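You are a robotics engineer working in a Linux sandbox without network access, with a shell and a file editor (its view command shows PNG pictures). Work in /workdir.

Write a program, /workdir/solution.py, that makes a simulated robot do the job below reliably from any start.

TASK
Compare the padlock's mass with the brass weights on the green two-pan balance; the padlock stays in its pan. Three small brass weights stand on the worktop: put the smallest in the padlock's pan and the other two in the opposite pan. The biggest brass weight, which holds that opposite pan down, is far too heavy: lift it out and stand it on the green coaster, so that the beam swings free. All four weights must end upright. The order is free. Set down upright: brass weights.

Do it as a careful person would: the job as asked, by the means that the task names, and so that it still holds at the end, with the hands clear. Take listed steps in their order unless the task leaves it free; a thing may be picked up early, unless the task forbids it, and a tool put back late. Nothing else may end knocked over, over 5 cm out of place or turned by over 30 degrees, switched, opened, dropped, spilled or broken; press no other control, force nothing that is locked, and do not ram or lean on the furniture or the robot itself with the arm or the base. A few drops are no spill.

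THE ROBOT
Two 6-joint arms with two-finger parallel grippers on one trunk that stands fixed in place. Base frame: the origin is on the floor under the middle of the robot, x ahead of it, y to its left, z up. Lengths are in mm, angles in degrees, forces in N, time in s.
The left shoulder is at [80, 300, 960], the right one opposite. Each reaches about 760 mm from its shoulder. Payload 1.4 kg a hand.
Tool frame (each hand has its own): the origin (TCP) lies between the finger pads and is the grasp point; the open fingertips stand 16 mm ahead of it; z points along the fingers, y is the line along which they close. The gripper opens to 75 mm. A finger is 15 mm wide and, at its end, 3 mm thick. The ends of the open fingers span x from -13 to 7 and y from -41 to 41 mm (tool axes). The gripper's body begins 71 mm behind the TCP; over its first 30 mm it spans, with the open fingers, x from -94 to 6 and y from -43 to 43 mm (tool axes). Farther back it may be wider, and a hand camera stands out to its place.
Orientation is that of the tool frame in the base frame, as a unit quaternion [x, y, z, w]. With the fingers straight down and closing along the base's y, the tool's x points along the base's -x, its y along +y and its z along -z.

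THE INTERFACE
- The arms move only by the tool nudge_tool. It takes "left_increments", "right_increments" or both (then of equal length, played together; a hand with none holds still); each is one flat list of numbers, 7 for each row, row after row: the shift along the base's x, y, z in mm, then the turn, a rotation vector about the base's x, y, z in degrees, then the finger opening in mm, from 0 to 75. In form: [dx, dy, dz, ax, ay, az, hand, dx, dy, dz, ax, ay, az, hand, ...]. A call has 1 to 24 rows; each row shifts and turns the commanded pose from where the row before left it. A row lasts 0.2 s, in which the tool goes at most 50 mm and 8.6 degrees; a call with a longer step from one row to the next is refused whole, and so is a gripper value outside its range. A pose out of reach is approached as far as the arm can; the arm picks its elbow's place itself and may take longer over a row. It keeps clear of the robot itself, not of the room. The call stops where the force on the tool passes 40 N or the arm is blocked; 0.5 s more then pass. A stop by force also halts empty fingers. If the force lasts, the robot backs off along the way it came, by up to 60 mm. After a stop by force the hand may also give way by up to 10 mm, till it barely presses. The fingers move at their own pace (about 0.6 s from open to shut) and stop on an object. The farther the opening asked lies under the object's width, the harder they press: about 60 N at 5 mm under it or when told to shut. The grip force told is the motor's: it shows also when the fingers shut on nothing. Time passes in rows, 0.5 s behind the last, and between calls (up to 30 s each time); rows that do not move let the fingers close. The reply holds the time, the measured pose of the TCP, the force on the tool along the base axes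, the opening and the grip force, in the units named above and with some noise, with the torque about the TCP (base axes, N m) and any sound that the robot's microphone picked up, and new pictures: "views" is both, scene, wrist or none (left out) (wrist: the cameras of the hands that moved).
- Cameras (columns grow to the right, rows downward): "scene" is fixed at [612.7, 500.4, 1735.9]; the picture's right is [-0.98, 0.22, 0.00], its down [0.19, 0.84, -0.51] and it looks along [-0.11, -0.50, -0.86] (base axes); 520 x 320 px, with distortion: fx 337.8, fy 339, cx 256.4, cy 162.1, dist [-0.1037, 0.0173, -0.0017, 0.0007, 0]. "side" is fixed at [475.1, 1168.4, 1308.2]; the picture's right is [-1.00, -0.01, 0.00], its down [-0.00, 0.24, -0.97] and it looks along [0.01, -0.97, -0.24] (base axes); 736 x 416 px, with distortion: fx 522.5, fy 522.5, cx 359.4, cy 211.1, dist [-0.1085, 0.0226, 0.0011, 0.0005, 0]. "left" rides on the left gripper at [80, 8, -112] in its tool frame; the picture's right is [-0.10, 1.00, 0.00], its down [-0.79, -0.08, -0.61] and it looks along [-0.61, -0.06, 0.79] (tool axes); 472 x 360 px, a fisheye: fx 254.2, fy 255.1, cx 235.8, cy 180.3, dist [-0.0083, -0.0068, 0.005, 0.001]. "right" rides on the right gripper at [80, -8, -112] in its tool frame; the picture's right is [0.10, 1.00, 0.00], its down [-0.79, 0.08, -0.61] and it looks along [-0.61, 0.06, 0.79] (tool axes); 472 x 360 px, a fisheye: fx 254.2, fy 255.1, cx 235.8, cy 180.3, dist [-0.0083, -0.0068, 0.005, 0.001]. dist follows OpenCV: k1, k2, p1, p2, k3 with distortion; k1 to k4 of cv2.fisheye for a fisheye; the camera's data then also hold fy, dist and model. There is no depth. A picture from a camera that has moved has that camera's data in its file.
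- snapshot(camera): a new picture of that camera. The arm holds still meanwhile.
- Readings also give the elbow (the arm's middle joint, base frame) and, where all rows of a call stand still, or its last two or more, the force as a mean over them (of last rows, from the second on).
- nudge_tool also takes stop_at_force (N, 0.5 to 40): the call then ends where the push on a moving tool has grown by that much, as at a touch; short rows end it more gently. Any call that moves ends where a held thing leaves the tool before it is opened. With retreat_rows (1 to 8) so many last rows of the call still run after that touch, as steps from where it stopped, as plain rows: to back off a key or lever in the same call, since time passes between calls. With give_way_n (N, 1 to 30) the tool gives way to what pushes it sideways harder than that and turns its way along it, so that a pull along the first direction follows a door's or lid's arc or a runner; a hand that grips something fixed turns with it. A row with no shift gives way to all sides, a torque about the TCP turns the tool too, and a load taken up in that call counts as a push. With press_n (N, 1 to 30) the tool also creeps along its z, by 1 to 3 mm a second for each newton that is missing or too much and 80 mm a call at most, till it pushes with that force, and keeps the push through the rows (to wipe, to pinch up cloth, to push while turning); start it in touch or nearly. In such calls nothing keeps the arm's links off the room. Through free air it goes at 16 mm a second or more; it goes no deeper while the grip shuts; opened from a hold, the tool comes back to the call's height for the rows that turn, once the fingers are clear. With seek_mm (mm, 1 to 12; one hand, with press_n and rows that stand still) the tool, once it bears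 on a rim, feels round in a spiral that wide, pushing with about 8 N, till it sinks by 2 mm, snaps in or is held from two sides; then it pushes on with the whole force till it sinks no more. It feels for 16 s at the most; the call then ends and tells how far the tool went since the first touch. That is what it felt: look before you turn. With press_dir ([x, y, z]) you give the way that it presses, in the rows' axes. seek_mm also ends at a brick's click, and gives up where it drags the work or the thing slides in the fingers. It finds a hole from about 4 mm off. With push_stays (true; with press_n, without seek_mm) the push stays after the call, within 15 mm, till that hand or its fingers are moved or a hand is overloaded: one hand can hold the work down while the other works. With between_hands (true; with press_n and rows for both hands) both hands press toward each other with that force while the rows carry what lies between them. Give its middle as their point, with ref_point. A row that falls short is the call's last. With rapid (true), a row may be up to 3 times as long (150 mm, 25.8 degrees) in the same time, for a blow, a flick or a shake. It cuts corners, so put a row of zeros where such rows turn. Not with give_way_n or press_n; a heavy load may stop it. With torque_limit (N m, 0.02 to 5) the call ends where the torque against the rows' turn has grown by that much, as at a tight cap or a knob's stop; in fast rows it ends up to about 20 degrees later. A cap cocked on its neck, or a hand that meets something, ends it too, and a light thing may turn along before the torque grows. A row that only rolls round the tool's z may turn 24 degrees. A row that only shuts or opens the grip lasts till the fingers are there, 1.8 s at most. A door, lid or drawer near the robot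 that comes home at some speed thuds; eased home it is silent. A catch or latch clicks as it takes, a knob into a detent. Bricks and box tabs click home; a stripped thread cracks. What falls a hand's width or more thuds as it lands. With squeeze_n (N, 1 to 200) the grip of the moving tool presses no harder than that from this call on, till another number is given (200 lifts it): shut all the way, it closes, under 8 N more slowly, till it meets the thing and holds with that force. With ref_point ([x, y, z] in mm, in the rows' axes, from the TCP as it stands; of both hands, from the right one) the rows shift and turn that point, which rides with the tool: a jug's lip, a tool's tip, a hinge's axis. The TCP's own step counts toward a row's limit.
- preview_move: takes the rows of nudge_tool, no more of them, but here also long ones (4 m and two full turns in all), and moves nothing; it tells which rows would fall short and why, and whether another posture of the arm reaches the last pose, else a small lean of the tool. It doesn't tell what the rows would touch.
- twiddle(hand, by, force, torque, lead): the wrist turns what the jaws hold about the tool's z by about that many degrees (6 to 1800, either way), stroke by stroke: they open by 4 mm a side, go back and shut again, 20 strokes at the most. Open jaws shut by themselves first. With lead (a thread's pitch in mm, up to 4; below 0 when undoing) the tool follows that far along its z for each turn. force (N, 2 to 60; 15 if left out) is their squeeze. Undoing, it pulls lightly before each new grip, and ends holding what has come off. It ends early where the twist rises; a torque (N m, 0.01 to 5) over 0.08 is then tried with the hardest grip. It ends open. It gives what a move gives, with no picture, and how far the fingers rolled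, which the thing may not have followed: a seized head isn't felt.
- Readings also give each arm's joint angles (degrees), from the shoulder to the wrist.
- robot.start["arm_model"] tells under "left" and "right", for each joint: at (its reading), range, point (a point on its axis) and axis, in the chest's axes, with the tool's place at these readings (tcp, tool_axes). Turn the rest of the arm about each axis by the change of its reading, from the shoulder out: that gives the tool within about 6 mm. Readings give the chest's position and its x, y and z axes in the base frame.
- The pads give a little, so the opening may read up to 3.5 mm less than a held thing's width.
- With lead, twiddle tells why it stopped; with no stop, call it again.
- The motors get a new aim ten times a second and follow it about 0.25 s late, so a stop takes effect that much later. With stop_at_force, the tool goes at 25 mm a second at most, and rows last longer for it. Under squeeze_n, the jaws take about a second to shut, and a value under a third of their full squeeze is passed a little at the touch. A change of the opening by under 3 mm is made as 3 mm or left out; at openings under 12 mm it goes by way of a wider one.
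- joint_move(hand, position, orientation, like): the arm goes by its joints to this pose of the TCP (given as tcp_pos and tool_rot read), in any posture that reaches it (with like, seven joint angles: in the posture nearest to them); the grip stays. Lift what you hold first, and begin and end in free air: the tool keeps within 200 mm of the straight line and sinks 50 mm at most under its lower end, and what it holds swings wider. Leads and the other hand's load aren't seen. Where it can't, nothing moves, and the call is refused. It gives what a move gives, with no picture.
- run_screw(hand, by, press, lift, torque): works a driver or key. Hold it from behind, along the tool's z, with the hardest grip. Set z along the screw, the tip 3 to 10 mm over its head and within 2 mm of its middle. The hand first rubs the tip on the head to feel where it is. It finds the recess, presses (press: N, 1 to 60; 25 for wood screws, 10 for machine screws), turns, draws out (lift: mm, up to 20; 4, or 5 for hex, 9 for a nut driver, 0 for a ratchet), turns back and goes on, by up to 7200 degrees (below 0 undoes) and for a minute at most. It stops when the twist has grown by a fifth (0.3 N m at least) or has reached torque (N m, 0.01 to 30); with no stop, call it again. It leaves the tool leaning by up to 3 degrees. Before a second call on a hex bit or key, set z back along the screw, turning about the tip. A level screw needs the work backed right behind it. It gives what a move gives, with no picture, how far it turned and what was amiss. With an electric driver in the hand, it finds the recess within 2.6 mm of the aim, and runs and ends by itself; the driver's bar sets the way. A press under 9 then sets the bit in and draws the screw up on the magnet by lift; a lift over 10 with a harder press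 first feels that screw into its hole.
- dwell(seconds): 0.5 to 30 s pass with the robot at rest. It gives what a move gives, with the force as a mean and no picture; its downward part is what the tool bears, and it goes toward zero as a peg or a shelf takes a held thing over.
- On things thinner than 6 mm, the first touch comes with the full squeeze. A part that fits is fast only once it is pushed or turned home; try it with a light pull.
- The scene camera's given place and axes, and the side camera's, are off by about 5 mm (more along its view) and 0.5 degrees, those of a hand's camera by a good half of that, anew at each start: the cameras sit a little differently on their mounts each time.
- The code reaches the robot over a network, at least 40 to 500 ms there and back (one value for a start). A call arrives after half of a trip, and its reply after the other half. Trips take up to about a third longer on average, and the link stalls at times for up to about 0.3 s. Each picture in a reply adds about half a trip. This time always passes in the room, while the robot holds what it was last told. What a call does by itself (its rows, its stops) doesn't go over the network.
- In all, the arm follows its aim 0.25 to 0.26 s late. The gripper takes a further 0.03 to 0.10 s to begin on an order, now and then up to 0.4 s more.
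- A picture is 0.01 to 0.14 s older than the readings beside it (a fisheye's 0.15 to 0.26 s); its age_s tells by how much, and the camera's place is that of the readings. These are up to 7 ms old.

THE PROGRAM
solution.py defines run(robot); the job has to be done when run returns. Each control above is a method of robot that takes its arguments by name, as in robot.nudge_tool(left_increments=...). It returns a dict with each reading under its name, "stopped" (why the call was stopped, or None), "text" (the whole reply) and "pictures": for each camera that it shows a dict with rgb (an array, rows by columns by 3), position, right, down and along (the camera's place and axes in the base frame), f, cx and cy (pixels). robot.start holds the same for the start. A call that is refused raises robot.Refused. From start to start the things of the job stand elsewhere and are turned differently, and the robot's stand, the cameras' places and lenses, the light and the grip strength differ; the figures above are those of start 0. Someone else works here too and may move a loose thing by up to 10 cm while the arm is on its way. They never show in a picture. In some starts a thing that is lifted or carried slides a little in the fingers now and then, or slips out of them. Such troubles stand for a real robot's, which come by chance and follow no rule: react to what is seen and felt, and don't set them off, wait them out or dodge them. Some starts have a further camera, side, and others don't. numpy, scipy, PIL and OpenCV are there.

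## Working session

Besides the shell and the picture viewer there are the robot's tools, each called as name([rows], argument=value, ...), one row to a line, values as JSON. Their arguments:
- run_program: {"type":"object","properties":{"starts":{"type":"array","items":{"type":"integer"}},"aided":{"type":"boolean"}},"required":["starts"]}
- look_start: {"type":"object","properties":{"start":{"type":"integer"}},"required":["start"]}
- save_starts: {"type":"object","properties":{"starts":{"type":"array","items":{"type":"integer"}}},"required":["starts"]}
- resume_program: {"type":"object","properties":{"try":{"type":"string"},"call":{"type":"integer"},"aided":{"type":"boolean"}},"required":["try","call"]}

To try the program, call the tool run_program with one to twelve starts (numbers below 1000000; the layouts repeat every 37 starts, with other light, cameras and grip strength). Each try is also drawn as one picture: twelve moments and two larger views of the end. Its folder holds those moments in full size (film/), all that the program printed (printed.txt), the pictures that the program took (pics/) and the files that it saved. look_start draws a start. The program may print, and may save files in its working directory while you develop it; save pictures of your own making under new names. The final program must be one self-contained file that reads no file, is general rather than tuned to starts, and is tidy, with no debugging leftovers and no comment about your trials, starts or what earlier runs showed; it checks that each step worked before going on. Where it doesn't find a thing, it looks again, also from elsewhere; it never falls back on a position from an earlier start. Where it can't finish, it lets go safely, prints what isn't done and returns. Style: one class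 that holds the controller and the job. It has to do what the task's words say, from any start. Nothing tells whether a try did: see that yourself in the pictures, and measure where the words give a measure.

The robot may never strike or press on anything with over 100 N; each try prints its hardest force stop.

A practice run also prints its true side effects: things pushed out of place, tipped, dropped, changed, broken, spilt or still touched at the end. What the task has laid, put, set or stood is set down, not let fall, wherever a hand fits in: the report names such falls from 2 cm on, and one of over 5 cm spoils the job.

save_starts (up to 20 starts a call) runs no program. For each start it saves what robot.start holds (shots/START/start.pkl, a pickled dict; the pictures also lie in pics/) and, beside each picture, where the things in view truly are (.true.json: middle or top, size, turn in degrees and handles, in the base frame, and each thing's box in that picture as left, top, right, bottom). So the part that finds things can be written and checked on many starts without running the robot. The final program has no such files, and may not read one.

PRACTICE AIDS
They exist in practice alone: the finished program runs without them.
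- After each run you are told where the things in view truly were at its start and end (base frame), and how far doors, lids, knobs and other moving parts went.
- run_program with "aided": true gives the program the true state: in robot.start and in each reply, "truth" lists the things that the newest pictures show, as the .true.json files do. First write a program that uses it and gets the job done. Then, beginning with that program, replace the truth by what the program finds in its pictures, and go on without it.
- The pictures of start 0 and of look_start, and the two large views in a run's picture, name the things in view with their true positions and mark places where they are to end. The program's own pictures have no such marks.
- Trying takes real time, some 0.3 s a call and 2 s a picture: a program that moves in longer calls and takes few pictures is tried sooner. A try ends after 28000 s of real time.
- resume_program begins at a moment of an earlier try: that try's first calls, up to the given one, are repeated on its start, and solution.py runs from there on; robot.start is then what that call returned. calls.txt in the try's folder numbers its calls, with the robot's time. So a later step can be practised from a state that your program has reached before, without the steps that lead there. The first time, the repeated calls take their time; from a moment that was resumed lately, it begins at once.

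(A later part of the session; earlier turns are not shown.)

View /workdir/dev/m.png

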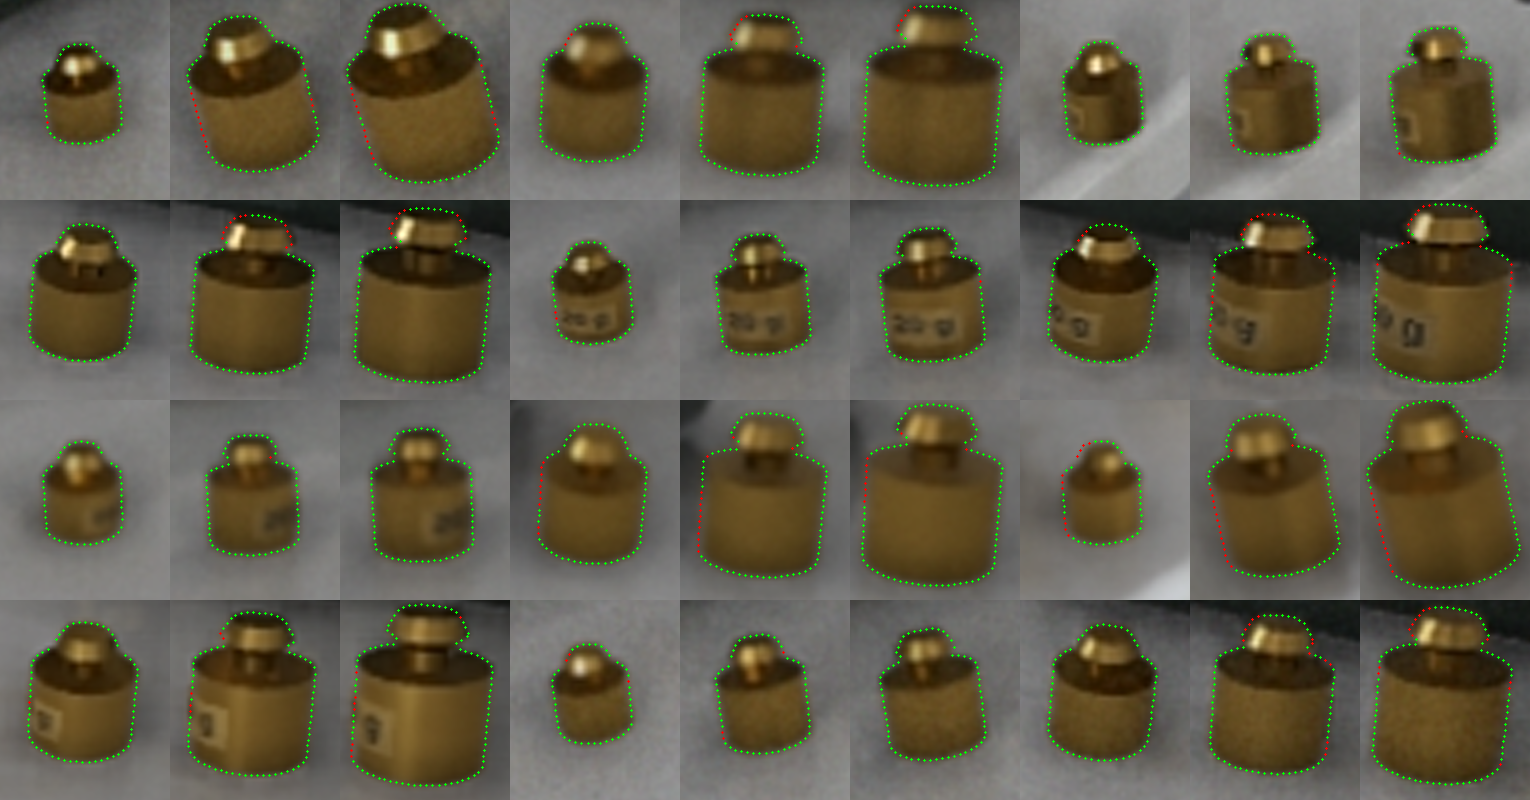

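```bash
cd /workdir; ls dev runs; cat dev/vis.py
```

```text
dev:
base.py
cam.py
ctl.py
e1.py
e2.py
e3.py
e4.py
fr.py
kin.py
m.png
m2.png
mont.py
ov.py
rect.py
show.py
summ.py
t1.py
t2.py
t3.py
t4.py
t5.py
vis.py

runs:
003_start0
004_start1
005_start11
005_start17
005_start2
005_start24
005_start3
005_start8
006_start11
006_start3
import numpy as np,cv2
from types import SimpleNamespace as NS
from scipy.spatial.transform import Rotation as Rot
from scipy.optimize import least_squares
def Rv(v): return Rot.from_rotvec(v).as_matrix()
def unit(v): return v/np.linalg.norm(v,axis=-1,keepdims=True)
def lathe(*rings,n=48):
    a=np.linspace(0,2*np.pi,n,endpoint=False)
    return np.vstack([np.c_[r*np.cos(a),r*np.sin(a),np.full(n,h)] for r,h in rings])
def view(p):
    u,_,vt=np.linalg.svd(np.array([p['right'],p['down'],p['along']],float).T)
    rgb=p['rgb'].astype(np.float32)
    s=cv2.GaussianBlur(rgb,(0,0),1.5).reshape(-1,3)
    s=s[(s[:,1]>np.percentile(s[:,1],45))&(s.max(1)<245)]
    rgb=rgb/np.median(s/s[:,1:2],axis=0)*(130/np.median(s[:,1]))
    r,g,b=cv2.GaussianBlur(rgb,(0,0),.6).transpose(2,0,1)
    sat=(r-b)/(r+b+25)
    hue=(g-b)/np.maximum(r-b,1)
    brass=np.clip((sat-.15)/.2,0,1)*np.clip((hue-.2)/.15,0,1)*np.clip((1.3-hue)/.2,0,1)
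    return NS(rgb=rgb.astype(np.float32),brass=brass.astype(np.float32),pos=np.array(p['position'],float),R=u@vt,f=np.array([p['f'],p['fy']]),c=np.array([p['cx'],p['cy']]),k=np.array(p['dist']),fish=p['model']=='fisheye')
def project(v,P):
    Q=(np.atleast_2d(P)-v.pos)@v.R;k=v.k
    if v.fish:
        r=np.hypot(Q[:,0],Q[:,1])+1e-9; t=np.arctan2(r,Q[:,2]); t2=t*t
        d=t*(1+t2*(k[0]+t2*(k[1]+t2*(k[2]+t2*k[3]))))
        return Q[:,:2]*(d/r)[:,None]*v.f+v.c
    x,y=Q[:,0]/Q[:,2],Q[:,1]/Q[:,2]; r2=x*x+y*y; g=1+r2*(k[0]+r2*(k[1]+r2*k[4]))
    return np.c_[x*g+2*k[2]*x*y+k[3]*(r2+2*x*x),y*g+k[2]*(r2+2*y*y)+2*k[3]*x*y]*v.f+v.c
def sample(img,uv):
    sh=uv.shape[:-1];uv=uv.reshape(sh[0],-1,2).astype(np.float32)
    return cv2.remap(img,uv[...,0],uv[...,1],cv2.INTER_LINEAR,borderMode=cv2.BORDER_REPLICATE).reshape(sh+img.shape[2:])
def outline(v,pieces,step=1.5):
    """returns index pairs+fraction so that the outline can follow the pieces' vertices"""
    V=np.vstack(pieces);d=unit(V.mean(0)-v.pos);a=unit(np.cross(d,v.R[:,1]));b=np.cross(d,a)
    Q=(V-v.pos)@np.array([a,b,d]).T;F=(Q[:,:2]/Q[:,2:]*v.f[0]).astype(np.float32)
    hulls=[];o=0
    for p in pieces: hulls.append(o+cv2.convexHull(F[o:o+len(p)],returnPoints=False).ravel());o+=len(p)
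    I=[];J=[];T=[]
    for k,h in enumerate(hulls):
        nx=np.roll(h,-1);L=np.linalg.norm(F[nx]-F[h],axis=1);S=np.r_[0,np.cumsum(L)]
        s=np.arange(step/2,S[-1],step);e=np.searchsorted(S,s)-1;t=(s-S[e])/L[e]
        q=F[h[e]]+(F[nx[e]]-F[h[e]])*t[:,None];keep=np.ones(len(q),bool)
        for m,g in enumerate(hulls):
            if m!=k:
                E=F[np.roll(g,-1)]-F[g];N=unit(np.c_[E[:,1],-E[:,0]]+1e-9)
                keep&=(q@N.T-(F[g]*N).sum(1)).max(1)>1.
        I+=list(h[e][keep]);J+=list(nx[e][keep]);T+=list(t[keep])
    return np.array(I),np.array(J),np.array(T)[:,None]
def trace(v,V,o):
    I,J,T=o;P=V[I]+(V[J]-V[I])*T;uv=project(v,P)
    t=unit(project(v,P+unit(V[J]-V[I])*.1)-uv)
    return uv,np.c_[t[:,1],-t[:,0]]
def edges(v,uv,n,reach,inside,loose=0):
    s=np.arange(-reach-2,reach+2.01,.25)
    G=uv[:,None]+n[:,None]*s[:,None];t=np.c_[-n[:,1],n[:,0]][:,None]
    C=(sample(v.rgb,G)+sample(v.rgb,G+.8*t)+sample(v.rgb,G-.8*t))/3
    B=sample(inside,G)
    C=cv2.GaussianBlur(C,(9,1),2)
    g=np.linalg.norm(C[:,5:-11]-C[:,11:-5],axis=2)
    gate=np.clip(B[:,1:-15]-B[:,15:-1],loose,1)
    s=s[8:-8]
    peak=np.zeros_like(g,bool);peak[:,1:-1]=(g[:,1:-1]>=g[:,:-2])&(g[:,1:-1]>g[:,2:])
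    sc=np.minimum(g,60)**.5*gate*peak*np.exp(-.5*(s/(1.5*reach))**2)
    k=np.clip(sc.argmax(1),1,len(s)-2);i=np.arange(len(k))
    a,b,c=g[i,k-1],g[i,k],g[i,k+1]
    off=s[k]+.25*np.clip(.5*(a-c)/np.minimum(a-2*b+c,-1e-6),-1,1)
    w=np.clip((gate[i,k]-.15)/.4,0,1)*np.clip(b/25,0,1)*peak[i,k]
    H,W=inside.shape
    w*=(uv[:,0]>3)&(uv[:,0]<W-4)&(uv[:,1]>3)&(uv[:,1]<H-4)
    return off,w
def fit(v,model,x0,sig,inside,reaches=(5,3,2,1.5),prior=None,loose=0):
    x=np.array(x0,float);prior=x.copy() if prior is None else prior;sig=np.array(sig,float)
    for reach in reaches:
        pieces=model(x);o=outline(v,pieces);uv,n=trace(v,np.vstack(pieces),o)
        off,w=edges(v,uv,n,reach,inside,loose if reach<=3 else 0)
        Jm=np.array([((trace(v,np.vstack(model(x+d)),o)[0]-uv)*n).sum(1) for d in np.diag(sig*1e-3)]).T*1e3
        y=np.zeros(len(x))
        for it in range(8):
            r=off-Jm@y;c=max(.4,reach*.7**it/2)
            ww=w/(1+(r/c)**2)**2/1.0
            Hm=Jm.T@(Jm*ww[:,None])+np.eye(len(x))
            y=np.linalg.solve(Hm,Jm.T@(ww*off)-(x-prior)/sig)
        x=x+y*sig
    r=off-Jm@y
    return NS(x=x,good=(w*(abs(r)<.8)).mean(),sd=np.sqrt(np.diag(np.linalg.inv(Hm)))*sig,uv=uv,n=n,off=off,w=w,r=r,J=Jm/sig)
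def shift_search(v,pieces,inside,rad):
    uv,n=trace(v,np.vstack(pieces),outline(v,pieces,2.))
    g=np.arange(-rad,rad+1);D=np.stack(np.meshgrid(g,g),-1).reshape(-1,2)
    sc=np.clip(sample(inside,(uv-1.5*n)[:,None]+D)-sample(inside,(uv+1.5*n)[:,None]+D),0,1).mean(0)
    return D[sc.argmax()],sc.max()
def draw(im,f,S):
    for uv,n,o,w,r in zip(f.uv,f.n,f.off,f.w,f.r):
        p=((uv+n*(o-r)+.5)*S-.5);cv2.circle(im,tuple(np.round(p).astype(int)),1,(0,255,0) if w>.3 and abs(r)<.8 else (0,0,255),-1)

def weight(d): return [lathe((d/2,0),(d/2,.76*d)),lathe((.168*d,.7*d),(.168*d,.93*d)),lathe((.168*d,.915*d),(.298*d,1.025*d),(.225*d,1.155*d))]
def place(P,x): R=Rv([x[3],x[4],0]);return [p@R.T+x[:3] for p in P]
def fingers(w):
    def sec(z,t): xb=-6.5-.7*(15.7-z);return [(5.5,0,z),(5.5,t,z),(xb,0,z),(xb,2,z)]
    out=[]
    for sg in(-1,1):
        for P in(sec(15.7,2)+sec(-4.3,6.1),sec(-3.3,6.1)+sec(-35.3,18.5)):
            P=np.array(P,float);P[:,1]=sg*(P[:,1]+w/2);out.append(P)
    return out
def handeye(d,h):
    v=view(d['pictures'][h]);p=np.array(d[h+'_tcp_pos']);R=Rot.from_quat(d[h+'_tool_rot']).as_matrix();w=d[h+'_width']
    dark=np.clip((95-cv2.GaussianBlur(v.rgb.max(2),(0,0),.6))/25,0,1).astype(np.float32)
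    m=lambda x:[p+(P+x[:3])@R.T for P in fingers(w)]
    D,sc=shift_search(v,m(np.zeros(3)),dark,12)
    return fit(v,m,R.T@v.R[:,:2]@(D/v.f)*130,[4,4,4],dark).x
def cview(r,h,he):
    v=view(r['pictures'][h]);v.pos=v.pos-Rot.from_quat(r[h+'_tool_rot']).apply(he);return v
```

```bash
cd /workdir; cat dev/cam.py dev/kin.py dev/ctl.py dev/e4.py dev/show.py dev/t5.py
```

```text
import numpy as np,cv2
from scipy.spatial.transform import Rotation as Rot
class Cam:
    def __init__(s,p):
        s.rgb=p['rgb']; s.pos=np.array(p['position'],float)
        M=np.array([p['right'],p['down'],p['along']],float).T
        u,_,v=np.linalg.svd(M); s.R=u@v
        s.f=np.array([p['f'],p.get('fy',p['f'])]); s.c=np.array([p['cx'],p['cy']]); s.k=np.array(p['dist']); s.fish=p['model']=='fisheye'
    def px(s,Q):
        Q=np.atleast_2d(Q);k=s.k
        if s.fish:
            r=np.hypot(Q[:,0],Q[:,1])+1e-9; t=np.arctan2(r,Q[:,2]); t2=t*t
            d=t*(1+t2*(k[0]+t2*(k[1]+t2*(k[2]+t2*k[3]))))
            return Q[:,:2]*(d/r)[:,None]*s.f+s.c
        x,y=Q[:,0]/Q[:,2],Q[:,1]/Q[:,2]; r2=x*x+y*y; g=1+r2*(k[0]+r2*(k[1]+r2*k[4]))
        return np.c_[x*g+2*k[2]*x*y+k[3]*(r2+2*x*x),y*g+k[2]*(r2+2*y*y)+2*k[3]*x*y]*s.f+s.c
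    def proj(s,P): return s.px((np.atleast_2d(P)-s.pos)@s.R)
    def ray(s,uv):
        uv=np.atleast_2d(np.array(uv,float)); K=np.array([[s.f[0],0,s.c[0]],[0,s.f[1],s.c[1]],[0,0,1]])
        if s.fish:
            m=(uv-s.c)/s.f; d=np.hypot(*m.T)+1e-9; t=d.copy();k=s.k
            for _ in range(8): t2=t*t; t=d/(1+t2*(k[0]+t2*(k[1]+t2*(k[2]+t2*k[3]))))
            Q=np.c_[m*(np.sin(t)/d)[:,None],np.cos(t)]
        else:
            m=cv2.undistortPoints(uv[:,None],K,s.k)[:,0]; Q=np.c_[m,np.ones(len(m))]; Q/=np.linalg.norm(Q,axis=1)[:,None]
        return Q@s.R.T
    def hit(s,uv,z):
        d=s.ray(uv); return s.pos+d*((z-s.pos[2])/d[:,2])[:,None]
def circle(c,r,n=60):
    a=np.linspace(0,2*np.pi,n,endpoint=False); return np.array(c)+r*np.c_[np.cos(a),np.sin(a),0*a]
def draw(im,uv,S,col,closed=True):
    cv2.polylines(im,[np.round(((uv+.5)*S-.5)*16).astype(np.int32)],closed,col,1,cv2.LINE_AA,4)
import numpy as np,pickle
from scipy.spatial.transform import Rotation as Rot
from scipy.optimize import least_squares
def Rv(v): return Rot.from_rotvec(v).as_matrix()
def tool_R(tilt,az):
    t,a=np.radians([tilt,az])
    return Rv([0,0,a])@Rv([0,-t,0])@np.diag([-1.,1,-1])
class Arm:
    def __init__(s,st,h):
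        m=st['arm_model'][h]; s.idx=[0,1,3,4,5,6]
        s.at=np.array(m['at'])[s.idx]; s.rng=np.array(m['range'])[s.idx]
        c=np.array(st['chest position'])
        s.p=np.array(m['point'])[s.idx]+c; s.a=np.array(m['axis'])[s.idx]; s.a/=np.linalg.norm(s.a,axis=1)[:,None]
        s.tcp=np.array(m['tcp'])+c; s.R=np.array(m['tool_axes']).T
    def fk(s,q,full=False):
        R=np.eye(3);t=np.zeros(3);P=[];A=[]
        for i in range(6):
            P.append(R@s.p[i]+t);A.append(R@s.a[i])
            r=Rv(s.a[i]*np.radians(q[i]-s.at[i]))
            t=t+R@(s.p[i]-r@s.p[i]);R=R@r
        if full: return R@s.tcp+t,R@s.R,np.array(P),np.array(A)
        return R@s.tcp+t,R@s.R
    def ik(s,p,R,q0=None):
        def f(q):
            a,b=s.fk(q); return np.r_[a-p,200*Rot.from_matrix(b@R.T).as_rotvec()]
        r=least_squares(f,s.at if q0 is None else q0,bounds=(s.rng[:,0],s.rng[:,1]))
        return r.x,np.linalg.norm(r.fun)
if __name__=='__main__':
    st=pickle.load(open('shots/0/start.pkl','rb'))
    A={h:Arm(st,h) for h in('left','right')}
    for h,p in [('right',[700,-99,1010]),('right',[700,-149,1010]),('right',[660,-99,1025]),('right',[660,-99,995]),('right',[660,-149,1025]),('left',[660,99,995]),('left',[660,49,995]),('left',[660,49,1025]),('right',[660,49,995]),('right',[690,-229,920]),('left',[564,-119,915]),('right',[592,21,915]),('left',[612,25,915]),('left',[588,188,935]),('right',[540,0,935]),('right',[520,-300,915])]:
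        b=A[h].p[0];az=np.degrees(np.arctan2(p[1]-b[1],p[0]-b[0]))
        out=[]
        for t in range(0,95,5):
            q,e=A[h].ik(np.array(p,float),tool_R(t,az))
            if e<1: out.append((t,q.round()))
        print(h,p,round(az),'min tilt',out[0],out[1],'max',out[-1])
import numpy as np, pickle, cv2
from scipy.spatial.transform import Rotation as Rot
HANDS=('left','right')
JOINTS=[0,1,3,4,5,6]
PLAY=np.radians([.2,.62,.45,.36,.32,.32])
def Rv(v): return cv2.Rodrigues(np.asarray(v,float))[0]
def rotvec(R): return Rot.from_matrix(R).as_rotvec()
def tool_R(tilt,az):
    t,a=np.radians([tilt,az])
    return Rv([0,0,a])@Rv([0,-t,0])@np.diag([-1.,1,-1])
class C:
    def __init__(s,robot):
        s.r=robot;s.last=robot.start;s.log=[('start',robot.start)]
        s.lag={h:np.zeros(6) for h in HANDS};s.w={h:75 for h in HANDS}
    def fk(s,h,q):
        m=s.r.start['arm_model'][h];R=np.eye(3);t=np.array(s.r.start['chest position']);P=[];A=[]
        for j,a in zip(JOINTS,q):
            p=np.array(m['point'][j]);ax=np.array(m['axis'][j])
            P.append(R@p+t);A.append(R@ax)
            r=Rv(ax*(a-np.radians(m['at'][j])));t=t+R@(p-r@p);R=R@r
        tcp=R@m['tcp']+t;A=np.array(A)
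        return tcp,R@np.array(m['tool_axes']).T,np.c_[np.cross(A,tcp-np.array(P)),200*A].T
    def ik(s,h,p,R,q):
        for _ in range(30):
            a,b,J=s.fk(h,q);e=np.r_[p-a,200*rotvec(R@b.T)]
            if np.linalg.norm(e)<.02: return q
            d=np.linalg.solve(J.T@J+4*np.eye(6),J.T@e);q=q+d*min(1,.4/abs(d).max())
        raise RuntimeError('ik')
    def pose(s,h): return np.array(s.last[h+'_tcp_pos']),Rot.from_quat(s.last[h+'_tool_rot']).as_matrix()
    def q(s,h): return s.ik(h,*s.pose(h),np.radians(s.last[h+'_joint angles'])[JOINTS])
    def step(s,h,p,R,speed):
        p0,R0=s.pose(h);rv=rotvec(R@R0.T);q0=q=s.q(h);lag=lag0=s.lag[h]
        n=int(np.clip(np.ceil(1.5*max(np.linalg.norm(p-p0)/speed,np.degrees(np.linalg.norm(rv))/6)),1,22))
        a,b,_=s.fk(h,q+lag);rows=[]
        for f in (1-np.cos(np.pi*np.arange(1,n+1)/n))/2:
            q1=s.ik(h,p0+f*(p-p0),Rv(f*rv)@R0,q);lag=np.clip(lag+4*(q1-q),-PLAY,PLAY);q=q1
            a1,b1,_=s.fk(h,q+lag);rows+=[*(a1-a),*np.degrees(rotvec(b1@b.T)),s.w[h]];a,b=a1,b1
        rows+=[0,0,0,0,0,0,s.w[h]]*2
        s.last=s.r.nudge_tool(**{h+'_increments':[float(v) for v in rows]})
        got=s.q(h)
        moved=(abs(got-q0)>np.radians(.15))&((got-q0)*lag>0)
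        s.lag[h]=np.where(moved,np.sign(lag)*np.maximum(abs(lag),abs(np.clip(lag+q-got,-PLAY,PLAY))),np.clip(lag+q-got,-PLAY,PLAY))
        return np.degrees(q-q0),np.degrees(got-q)
    def go(s,h,p,R,w=None,speed=25,tol=.8,tag=''):
        if w is not None:s.w[h]=w
        p=np.array(p,float);out=[]
        for i in range(6):
            d,e=s.step(h,p,R,speed);a,b=s.pose(h);err=np.linalg.norm(a-p);out.append(str((a-p).round(1)))
            s.log.append(('step',dict(d=d,e=e,i=i,h=h)))
            if err<tol:break
        print(tag,h,' '.join(out),np.degrees(rotvec(b@R.T)).round(1),s.last['stopped'])
    def snap(s,c,tag):
        r=s.r.snapshot(camera=c);s.log.append((tag,{**s.last,**r}))
    def truth(s,name):
        for l in s.log[::-1]:
            for t in l[1].get('truth',[]):
                if t['name'].startswith(name) and 'size' in t: return np.array(t.get('centre',t.get('top')))
    def az(s,h,p): return np.degrees(np.arctan2(p[1]-(300 if h=='left' else -300),p[0]-60))
    def save(s): pickle.dump(s.log,open('log.pkl','wb'))
def fine(s,h,p,mode):
    a,b=s.pose(h);e=p-a;q=np.radians(s.last[h+'_joint angles'])[JOINTS];J=s.fk(h,q)[2][:3]
    if mode=='A': row=[*e,0,0,0]
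    else:
        W=np.array([1,1,1,1,1,0.]) if mode in 'BD' else np.array([1,.6,.6,2,2,0.])
        if mode in 'CE':
            d=W**2*(J.T@np.linalg.solve((J*W**2)@J.T,e));W=W*np.where(d*s.lag[h]<0,.5,1)
        d=W**2*(J.T@np.linalg.solve((J*W**2)@J.T+100*np.eye(3),e))
        P=np.radians([.1,.55,.3,.2,.15,0])
        lag0=np.clip(s.lag[h],-P,P)
        lag=np.clip(lag0+(3 if mode in 'BC' else 1.)*d,-P,P)
        dd=s.fk(h,q)[2]@(d+lag-lag0);row=[*dd[:3],*np.degrees(dd[3:]/200)];s.lag[h]=lag
    row=[float(v)/2 for v in row]
    s.last=s.r.nudge_tool(**{h+'_increments':(row+[s.w[h]])*2+[0,0,0,0,0,0,s.w[h]]})
def run(robot):
    global PLAY
    PLAY=np.radians([.15,.55,.35,.28,.22,.25])
    b=C(robot);rng=np.random.default_rng(0)
    for h,sg in(('left',1),('right',-1)):
        b.step(h,np.array([400,300*sg,975.]),tool_R(15,0),25)
        b.step(h,np.array([520,200*sg,1060.]),tool_R(50,-15*sg),25)
        res={m:[] for m in 'ABCDE'}
        for k in range(30):
            m='ABCDE'[k%5]
            p=np.array([600,130*sg,1075.])+rng.uniform(-15,15,3)
            b.step(h,p,tool_R(58,-18*sg),25);E=[np.linalg.norm(b.pose(h)[0]-p)]
            for i in range(4):
                if E[-1]>.7: fine(b,h,p,m)
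                E.append(np.linalg.norm(b.pose(h)[0]-p))
            res[m].append(E)
        for m in res: print(h,m,np.sqrt(np.mean(np.square(res[m]),0)).round(1))
        b.step(h,np.array([400,280*sg,1050.]),tool_R(35,0),25)
import sys,glob,cv2,os
sys.path.insert(0,'/workdir/dev')
from mont import mont
run=glob.glob(f'/workdir/runs/{sys.argv[1]}*')[0]
cols=int(sys.argv[2]);sc=float(sys.argv[3])
fs=[]
for a in sys.argv[4:]: fs+=sorted(glob.glob(f'{run}/pics/{a}*.png'))
ims=[]
for f in fs:
    im=cv2.imread(f)
    if 'left' in f or 'right' in f: im=im[::-1,::-1].copy()
    cv2.putText(im,os.path.basename(f)[:-4],(5,15),0,0.5,(0,255,255),1); ims.append(im)
cv2.imwrite('/workdir/dev/m.png',mont(ims,cols,sc))
import sys,pickle,glob;sys.path.insert(0,'dev')
from vis import *;from mont import mont
np.set_printoptions(precision=1,suppress=True,linewidth=170)
def rim(r,h): return [lathe((r,h),n=90)]
def init(v,P,x0,rad=30):
    D,sc=shift_search(v,place(P,x0),v.brass,rad);x1=x0.copy();x1[:3]+=v.R[:,:2]@(D/v.f)*np.linalg.norm(x0[:3]-v.pos);return x1
ims=[];RR=[]
for fn in sorted(glob.glob('runs/005*/log.pkl')):
  L=pickle.load(open(fn,'rb'));he={h:handeye(L[0][1],h) for h in('left','right')};line={'left':'','right':''}
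  for t,r in L:
    if t in('start','step','scene','top'):continue
    h=list(r['pictures'])[0];v=cview(r,h,he[h])
    T={q['name']:np.array(q['top'] if 'top' in q else q['centre'][:2]+q['foot_top_z'][:1]) for q in r['truth'] if 'size' in q}
    if t[:3]=='pan':
        if h+' balance pan' not in T: continue
        x0=np.r_[T[h+' balance pan'],0,0];x1=init(v,rim(66,12),x0)
        f=fit(v,lambda x:place(rim(66,12),x),x1,[10,10,10,.08,.08],v.brass,reaches=(12,8,6,4,3,2,1.5),loose=.3)
        line[h]+=f' {f.x[:3]-x0[:3]}{np.degrees(f.x[3:5])}{f.good:.1f}'
        if h=='right' and t!='pan3':
            g=fit(v,lambda x:place([p+[20,0,0] for p in weight(45)],x),init(v,[p+[20,0,0] for p in weight(45)],f.x,8),[10,10,10,.001,.001],v.brass,loose=.3)
            RR.append(np.r_[g.x[:3]-f.x[:3],g.good])
    if t[0]=='w':
        n,d=('20',15.4) if h=='left' else('50',20.9)
        if n+' g brass weight' not in T: continue
        x0=np.r_[T[n+' g brass weight'],0,0];x1=init(v,weight(d),x0)
        f=fit(v,lambda x:place(weight(d),x),x1,[10,10,10,.06,.06],v.brass,loose=.3)
        line[h]+=f' | {f.x[:3]-x0[:3]}{f.good:.1f}'
        S=4;im=cv2.resize(np.clip(v.rgb[:,:,::-1],0,255).astype(np.uint8),None,fx=S,fy=S,interpolation=cv2.INTER_CUBIC);draw(im,f,S)
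        cx,cy=np.maximum((f.uv.mean(0)*S).astype(int),100);ims.append(im[cy-100:cy+100,cx-85:cx+85][::-1,::-1])
  for h in line:print(fn[14:16],h[0],line[h])
print(np.array(RR).T)
cv2.imwrite('dev/m.png',mont(ims,9))
```

```bash
cd /workdir; cat shots/0/pics/000_scene.true.json | head -c 5000; echo; ls shots/0/pics; cat dev/mont.py; cat runs/005_start2/printed.txt | head -30; cat dev/e3.py
```

```text
{"time_s": 0.0, "things": [{"name": "20 g brass weight", "centre": [541.0, 33.0, 909.0], "size": [15.0, 15.0, 18.0], "yaw": -29.0, "tilt": 0, "foot_top_z": [900.0, 918.0], "box": [242, 168, 247, 175]}, {"name": "left balance pan", "top": [680.0, 99.0, 1012.0], "size": [80.0, 80.0], "yaw": -90.0}, {"name": "100 g brass weight", "centre": [602.0, -222.0, 915.0], "size": [26.0, 26.0, 30.0], "yaw": -81.0, "tilt": 0, "foot_top_z": [900.0, 930.0], "box": [205, 99, 214, 111]}, {"name": "right balance pan", "top": [680.0, -99.0, 980.0], "size": [80.0, 80.0], "yaw": -90.0}, {"name": "50 g brass weight", "centre": [566.0, -22.0, 912.0], "size": [21.0, 21.0, 24.0], "yaw": -48.0, "tilt": 0, "foot_top_z": [900.0, 924.0], "box": [229, 152, 236, 161]}, {"name": "500 g brass weight", "centre": [700.0, -99.0, 1006.0], "size": [45.0, 45.0, 52.0], "yaw": 0.0, "tilt": 0, "foot_top_z": [980.0, 1032.0], "box": [167, 114, 186, 135]}, {"name": "green coaster", "centre": [541.0, 260.0, 902.0], "size": [110.0, 110.0, 5.0], "yaw": 16.0, "tilt": 0, "foot_top_z": [900.0, 905.0], "box": [241, 228, 282, 272]}, {"name": "dishwasher start button", "centre": [508.0, -212.0, 783.0], "handles": [[506.0, -212.0, 783.0]], "moves": "slides", "axis": [1.0, 0.0, 0.0], "now": -0.0, "shut_open": [0.0, 2.0]}, {"name": "dishwasher power button", "centre": [508.0, 126.0, 783.0], "handles": [[506.0, 126.0, 783.0]], "moves":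 "slides", "axis": [1.0, 0.0, 0.0], "now": -0.0, "shut_open": [0.0, 2.0]}, {"name": "dishwasher program dial", "centre": [499.0, 67.0, 789.0], "handles": [[496.0, 67.0, 789.0]], "moves": "turns", "axis": [1.0, 0.0, 0.0], "pivot": [510.0, 67.0, 789.0], "now": 0.0, "shut_open": [0.0, 240.0]}, {"name": "black patterned coffee saucer", "centre": [713.0, 310.0, 908.0], "size": [99.0, 101.0, 16.0], "yaw": 0.0, "tilt": 0, "foot_top_z": [900.0, 916.0], "box": [176, 262, 221, 308]}, {"name": "black patterned coffee cup", "centre": [720.0, 313.0, 931.0], "size": [74.0, 57.0, 52.0], "yaw": 19.0, "tilt": 0, "foot_top_z": [905.0, 957.0], "box": [177, 267, 210, 295]}, {"name": "right balance pan", "centre": [680.0, -99.0, 982.0], "moves": "turns", "axis": [1.0, 0.0, 0.0], "pivot": [680.0, -99.0, 949.0], "now": -9.0, "shut_open": [-12.0, 12.0], "box": [160, 105, 209, 145]}, {"name": "left balance pan", "centre": [680.0, 99.0, 1013.0], "moves": "turns", "axis": [1.0, 0.0, 0.0], "pivot": [680.0, 99.0, 981.0], "now": -9.0, "shut_open": [-12.0, 12.0], "box": [163, 158, 220, 209]}, {"name": "padlock", "centre": [695.0, 96.0, 1019.0], "size": [40.0, 62.0, 15.0], "yaw": 0.0, "tilt": 0, "foot_top_z": [1012.0, 1027.0], "box": [175, 169, 194, 195]}, {"name": "two-pan balance", "centre": [680.0, 0.0, 967.0], "size": [280.0, 90.0, 135.0], "yaw": -90.0, "tilt": 0, "foot_top_z": [900.0, 1035.0], "box": [174, 136, 217, 219]}]}
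000_left.json
000_left.png
000_left.true.json
000_right.json
000_right.png
000_right.true.json
000_scene.json
000_scene.png
000_scene.true.json
000_side.json
000_side.png
000_side.true.json
import cv2,numpy as np,sys,pickle
def mont(ims,cols,scale=1):
    h=max(i.shape[0] for i in ims);w=max(i.shape[1] for i in ims)
    rows=(len(ims)+cols-1)//cols
    M=np.zeros((rows*h,cols*w,3),np.uint8)
    for k,i in enumerate(ims):
        M[k//cols*h:k//cols*h+i.shape[0],k%cols*w:k%cols*w+i.shape[1]]=i
    if scale!=1: M=cv2.resize(M,None,fx=scale,fy=scale,interpolation=cv2.INTER_CUBIC if scale>1 else cv2.INTER_AREA)
    return M
if __name__=='__main__':
    ims=[]
    for s in range(12):
        d=pickle.load(open(f'shots/{s}/start.pkl','rb'))
        im=d['pictures']['scene']['rgb'][:,:,::-1].copy()
        cv2.putText(im,str(s),(5,20),0,0.7,(0,255,255),2)
        ims.append(im)
    cv2.imwrite('dev/m.png',mont(ims,3))
    d=pickle.load(open(f'shots/0/start.pkl','rb'))
    a=d['pictures']['scene']['rgb'][80:320,130:330,::-1]
    b=d['pictures']['side']['rgb'][150:390,180:400,::-1]
    cv2.imwrite('dev/m2.png',mont([a,b],2,3.5))
 left [-0.4  0.7 -0.2] [0.2 0.1 0.4] None
 left [-1.4 -0.1  0.1] [-0.1  0.5 -0.4] None
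 left [ 1.   0.3 -0.7] [ 0.3 -0.   0.2] None
 right [-0.2 -1.3  0.4] [-0.3  0.2 -0.4] None
 right [ 0.6  0.4 -1.7] [ 0.1 -0.   0.1] None
 right [-0.3  1.   0.6] [ 0.  -0.2  0.5] None
 left [ 0.  -0.9  1.4] [-0.2 -0.7 -0.2] None
 right [0.5 0.  2.2] [-0.2 -0.4  0.3] None
 left [ 0.9 -0.5  0.6] [ 0.2 -0.  -1.3] [ 0.1  0.8 -0.6] [-2.1 -0.6  2. ] [ 1.8  0.8 -0.8] [-1.3 -0.5  0.8] [ 0.1  0.3 -0.1] None
 left [ 1.1  0.7 -2.3] [ 0.1 -1.3 -1.8] [ 0.2  0.6 -1.3] [-0.  -0.7 -0.5] [-0.2  0.4  2.9] [-1.1 -0.3 -2.5] [-0.   0.1 -0.1] None
 left [ 0.  -0.2  2.6] [-0.2  0.   0.2] [ 0.2  0.2 -0. ] None
 left [-0.2  0.7 -3.9] [-0.1  0.3 -0. ] None
 left [ 0.4 -1.2  3.8] [-1.  -0.2 -0.9] [-1.  -0.1 -2. ] [ 2.1 -1.2  2.3] [-0.9  0.9 -1.2] [-0.8  0.6 -1. ] [ 0.2  0.3 -0.1] None
 left [ 1.6 -1.7 -0.5] [ 1.6  1.4 -0.9] [-0.5  0.9  0.7] [-1.   0.7  0.4] [ 0.3 -0.6  1.3] [ 0.2  0.5 -1. ] [ 0.2 -0.2  0.2] None
 left [-0.7  0.8  0.8] [-0.  -1.1  2. ] [-1.1  0.5 -3.1] [-1.3  0.2 -2.3] [1.7 0.5 3.4] [-0.  -1.5  2. ] [ 0.1 -0.2 -0.3] None
 left [-1.   1.4 -3.2] [-0.3  0.5  0.1] None
 left [0.4 0.9 2.2] [ 0.4 -0.4 -0. ] None
 right [ 0.7 -0.7 -1.6] [ 0.9  1.2 -0.1] [ 1.8  0.1 -0.1] [-1.3  0.8 -2.8] [ 0.  -0.3  1.1] [-0.4 -1.5  2.1] [ 0.  -0.  -0.1] None
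 right [0.7 1.6 3.4] [ 0.1 -1.2 -2.3] [-1.9  0.9 -1.1] [ 1.6 -1.2  1.7] [-1.7  1.5 -5. ] [ 1.  -0.5  4. ] [ 0.1 -0.1 -0.1] None
 right [ 0.1  1.  -1.9] [-0.1 -1.  -0.4] [0.7 0.7 2.9] [-0.5 -0.7 -0.9] [0.5 0.2 1.1] [-0.5  0.1 -0.2] [-0.3  0.2 -0.3] None
 right [ 0.1 -0.6  1.9] [ 0.3 -0.3  0.3] None
 right [ 0.4 -0.5 -0.9] [ 0.5  0.8 -0.8] [-1.6 -1.2 -1.7] [0.6 1.  2.9] [ 0.6 -0.7  1.5] [-1.4  0.6 -4.4] [-0.2  0.4  0.1] None
 right [ 0.4 -0.2  5.1] [ 0.1  0.7 -1.5] [ 0.4 -0.7  0.5] [-0.5  0.9 -2.3] [ 0.3 -1.2 -0.2] [-0.   1.6  0.9] [ 0.1 -0.   0.3] None
 right [-0.9 -1.6  0.3] [-0.5  1.9  0.2] [ 1.6 -0.6  0.9] [-1.1  0.4 -0.9] [ 0.5 -0.1  0.4] [0.4 0.  0.2] None
 right [ 2.2 -0.3 -2.2] [-0.5 -0.2 -0.3] None
 right [-0.9  1.8  2.1] [ 0.2 -0.   0.4] None
def run(robot):
    b=C(robot)
    def U(az): return np.array([np.cos(np.radians(az)),np.sin(np.radians(az)),0])
    try:
        for h,sg in(('left',1),('right',-1)):
            b.go(h,[400,300*sg,975],tool_R(15,0),tol=20)
            b.go(h,[465,180*sg,1070],tool_R(30,-10*sg),tol=5);b.snap(h,'top')
            b.go(h,[480,160*sg,1110],tool_R(50,-15*sg),tol=5);b.snap(h,'bal')
        b.snap('scene','scene')
        for h,sg,name in(('left',1,'20 g'),('right',-1,'50 g')):
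            b.go(h,[400,280*sg,1050],tool_R(35,0),tol=20)
        for h,sg,name in(('left',1,'20 g'),('right',-1,'50 g')):
            p=b.truth(h+' balance pan');az=b.az(h,p)
            b.go(h,p-110*U(az)+[0,0,90],tool_R(56,az),w=40);b.snap(h,'pan1')
            b.go(h,p-70*U(az)+[0,0,50],tool_R(60,az));b.snap(h,'pan2')
            if h=='left':
                b.go(h,p-30*U(az)+[0,0,45],tool_R(60,az));b.snap(h,'pan3')
            else:
                b.go(h,p-70*U(az)+[0,0,42],tool_R(68,az));b.snap(h,'pan3')
            b.go(h,p-150*U(az)+[0,0,60],tool_R(50,az),tol=10)
            p=b.truth(name);az=b.az(h,p)
            try:
                b.go(h,p-40*U(az)+[0,0,90],tool_R(48,az));b.snap(h,'w1')
                p=b.truth(name)
                b.go(h,p-25*U(az)+[0,0,50],tool_R(48,az));b.snap(h,'w2')
                b.go(h,p-10*U(az)+[0,0,40],tool_R(48,az));b.snap(h,'w3')
                b.go(h,p-40*U(az)+[0,0,90],tool_R(48,az),tol=10)
            except RuntimeError: print('no ik')
            b.go(h,[400,280*sg,1050],tool_R(35,0),tol=20)
    finally: b.save()
```

View /workdir/start0/pics/000_scene.png

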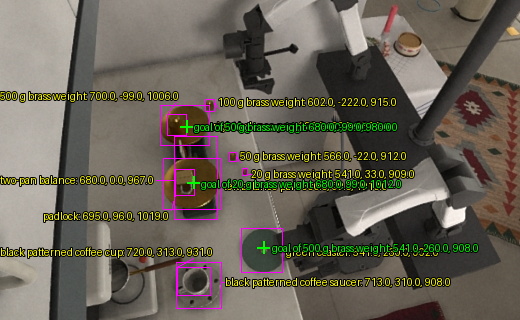

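```bash
cd /workdir; ls runs/005_start2/pics; python dev/show.py 005_start2 4 1 0
```

```text
000_left.json
000_left.png
000_right.json
000_right.png
000_scene.json
000_scene.png
000_side.json
000_side.png
004_left.json
004_left.png
006_left.json
006_left.png
010_right.json
010_right.png
012_right.json
012_right.png
013_scene.json
013_scene.png
024_left.json
024_left.png
033_left.json
033_left.png
036_left.json
036_left.png
046_left.json
046_left.png
054_left.json
054_left.png
063_left.json
063_left.png
074_right.json
074_right.png
083_right.json
083_right.png
091_right.json
091_right.png
101_right.json
101_right.png
109_right.json
109_right.png
116_right.json
116_right.png
```

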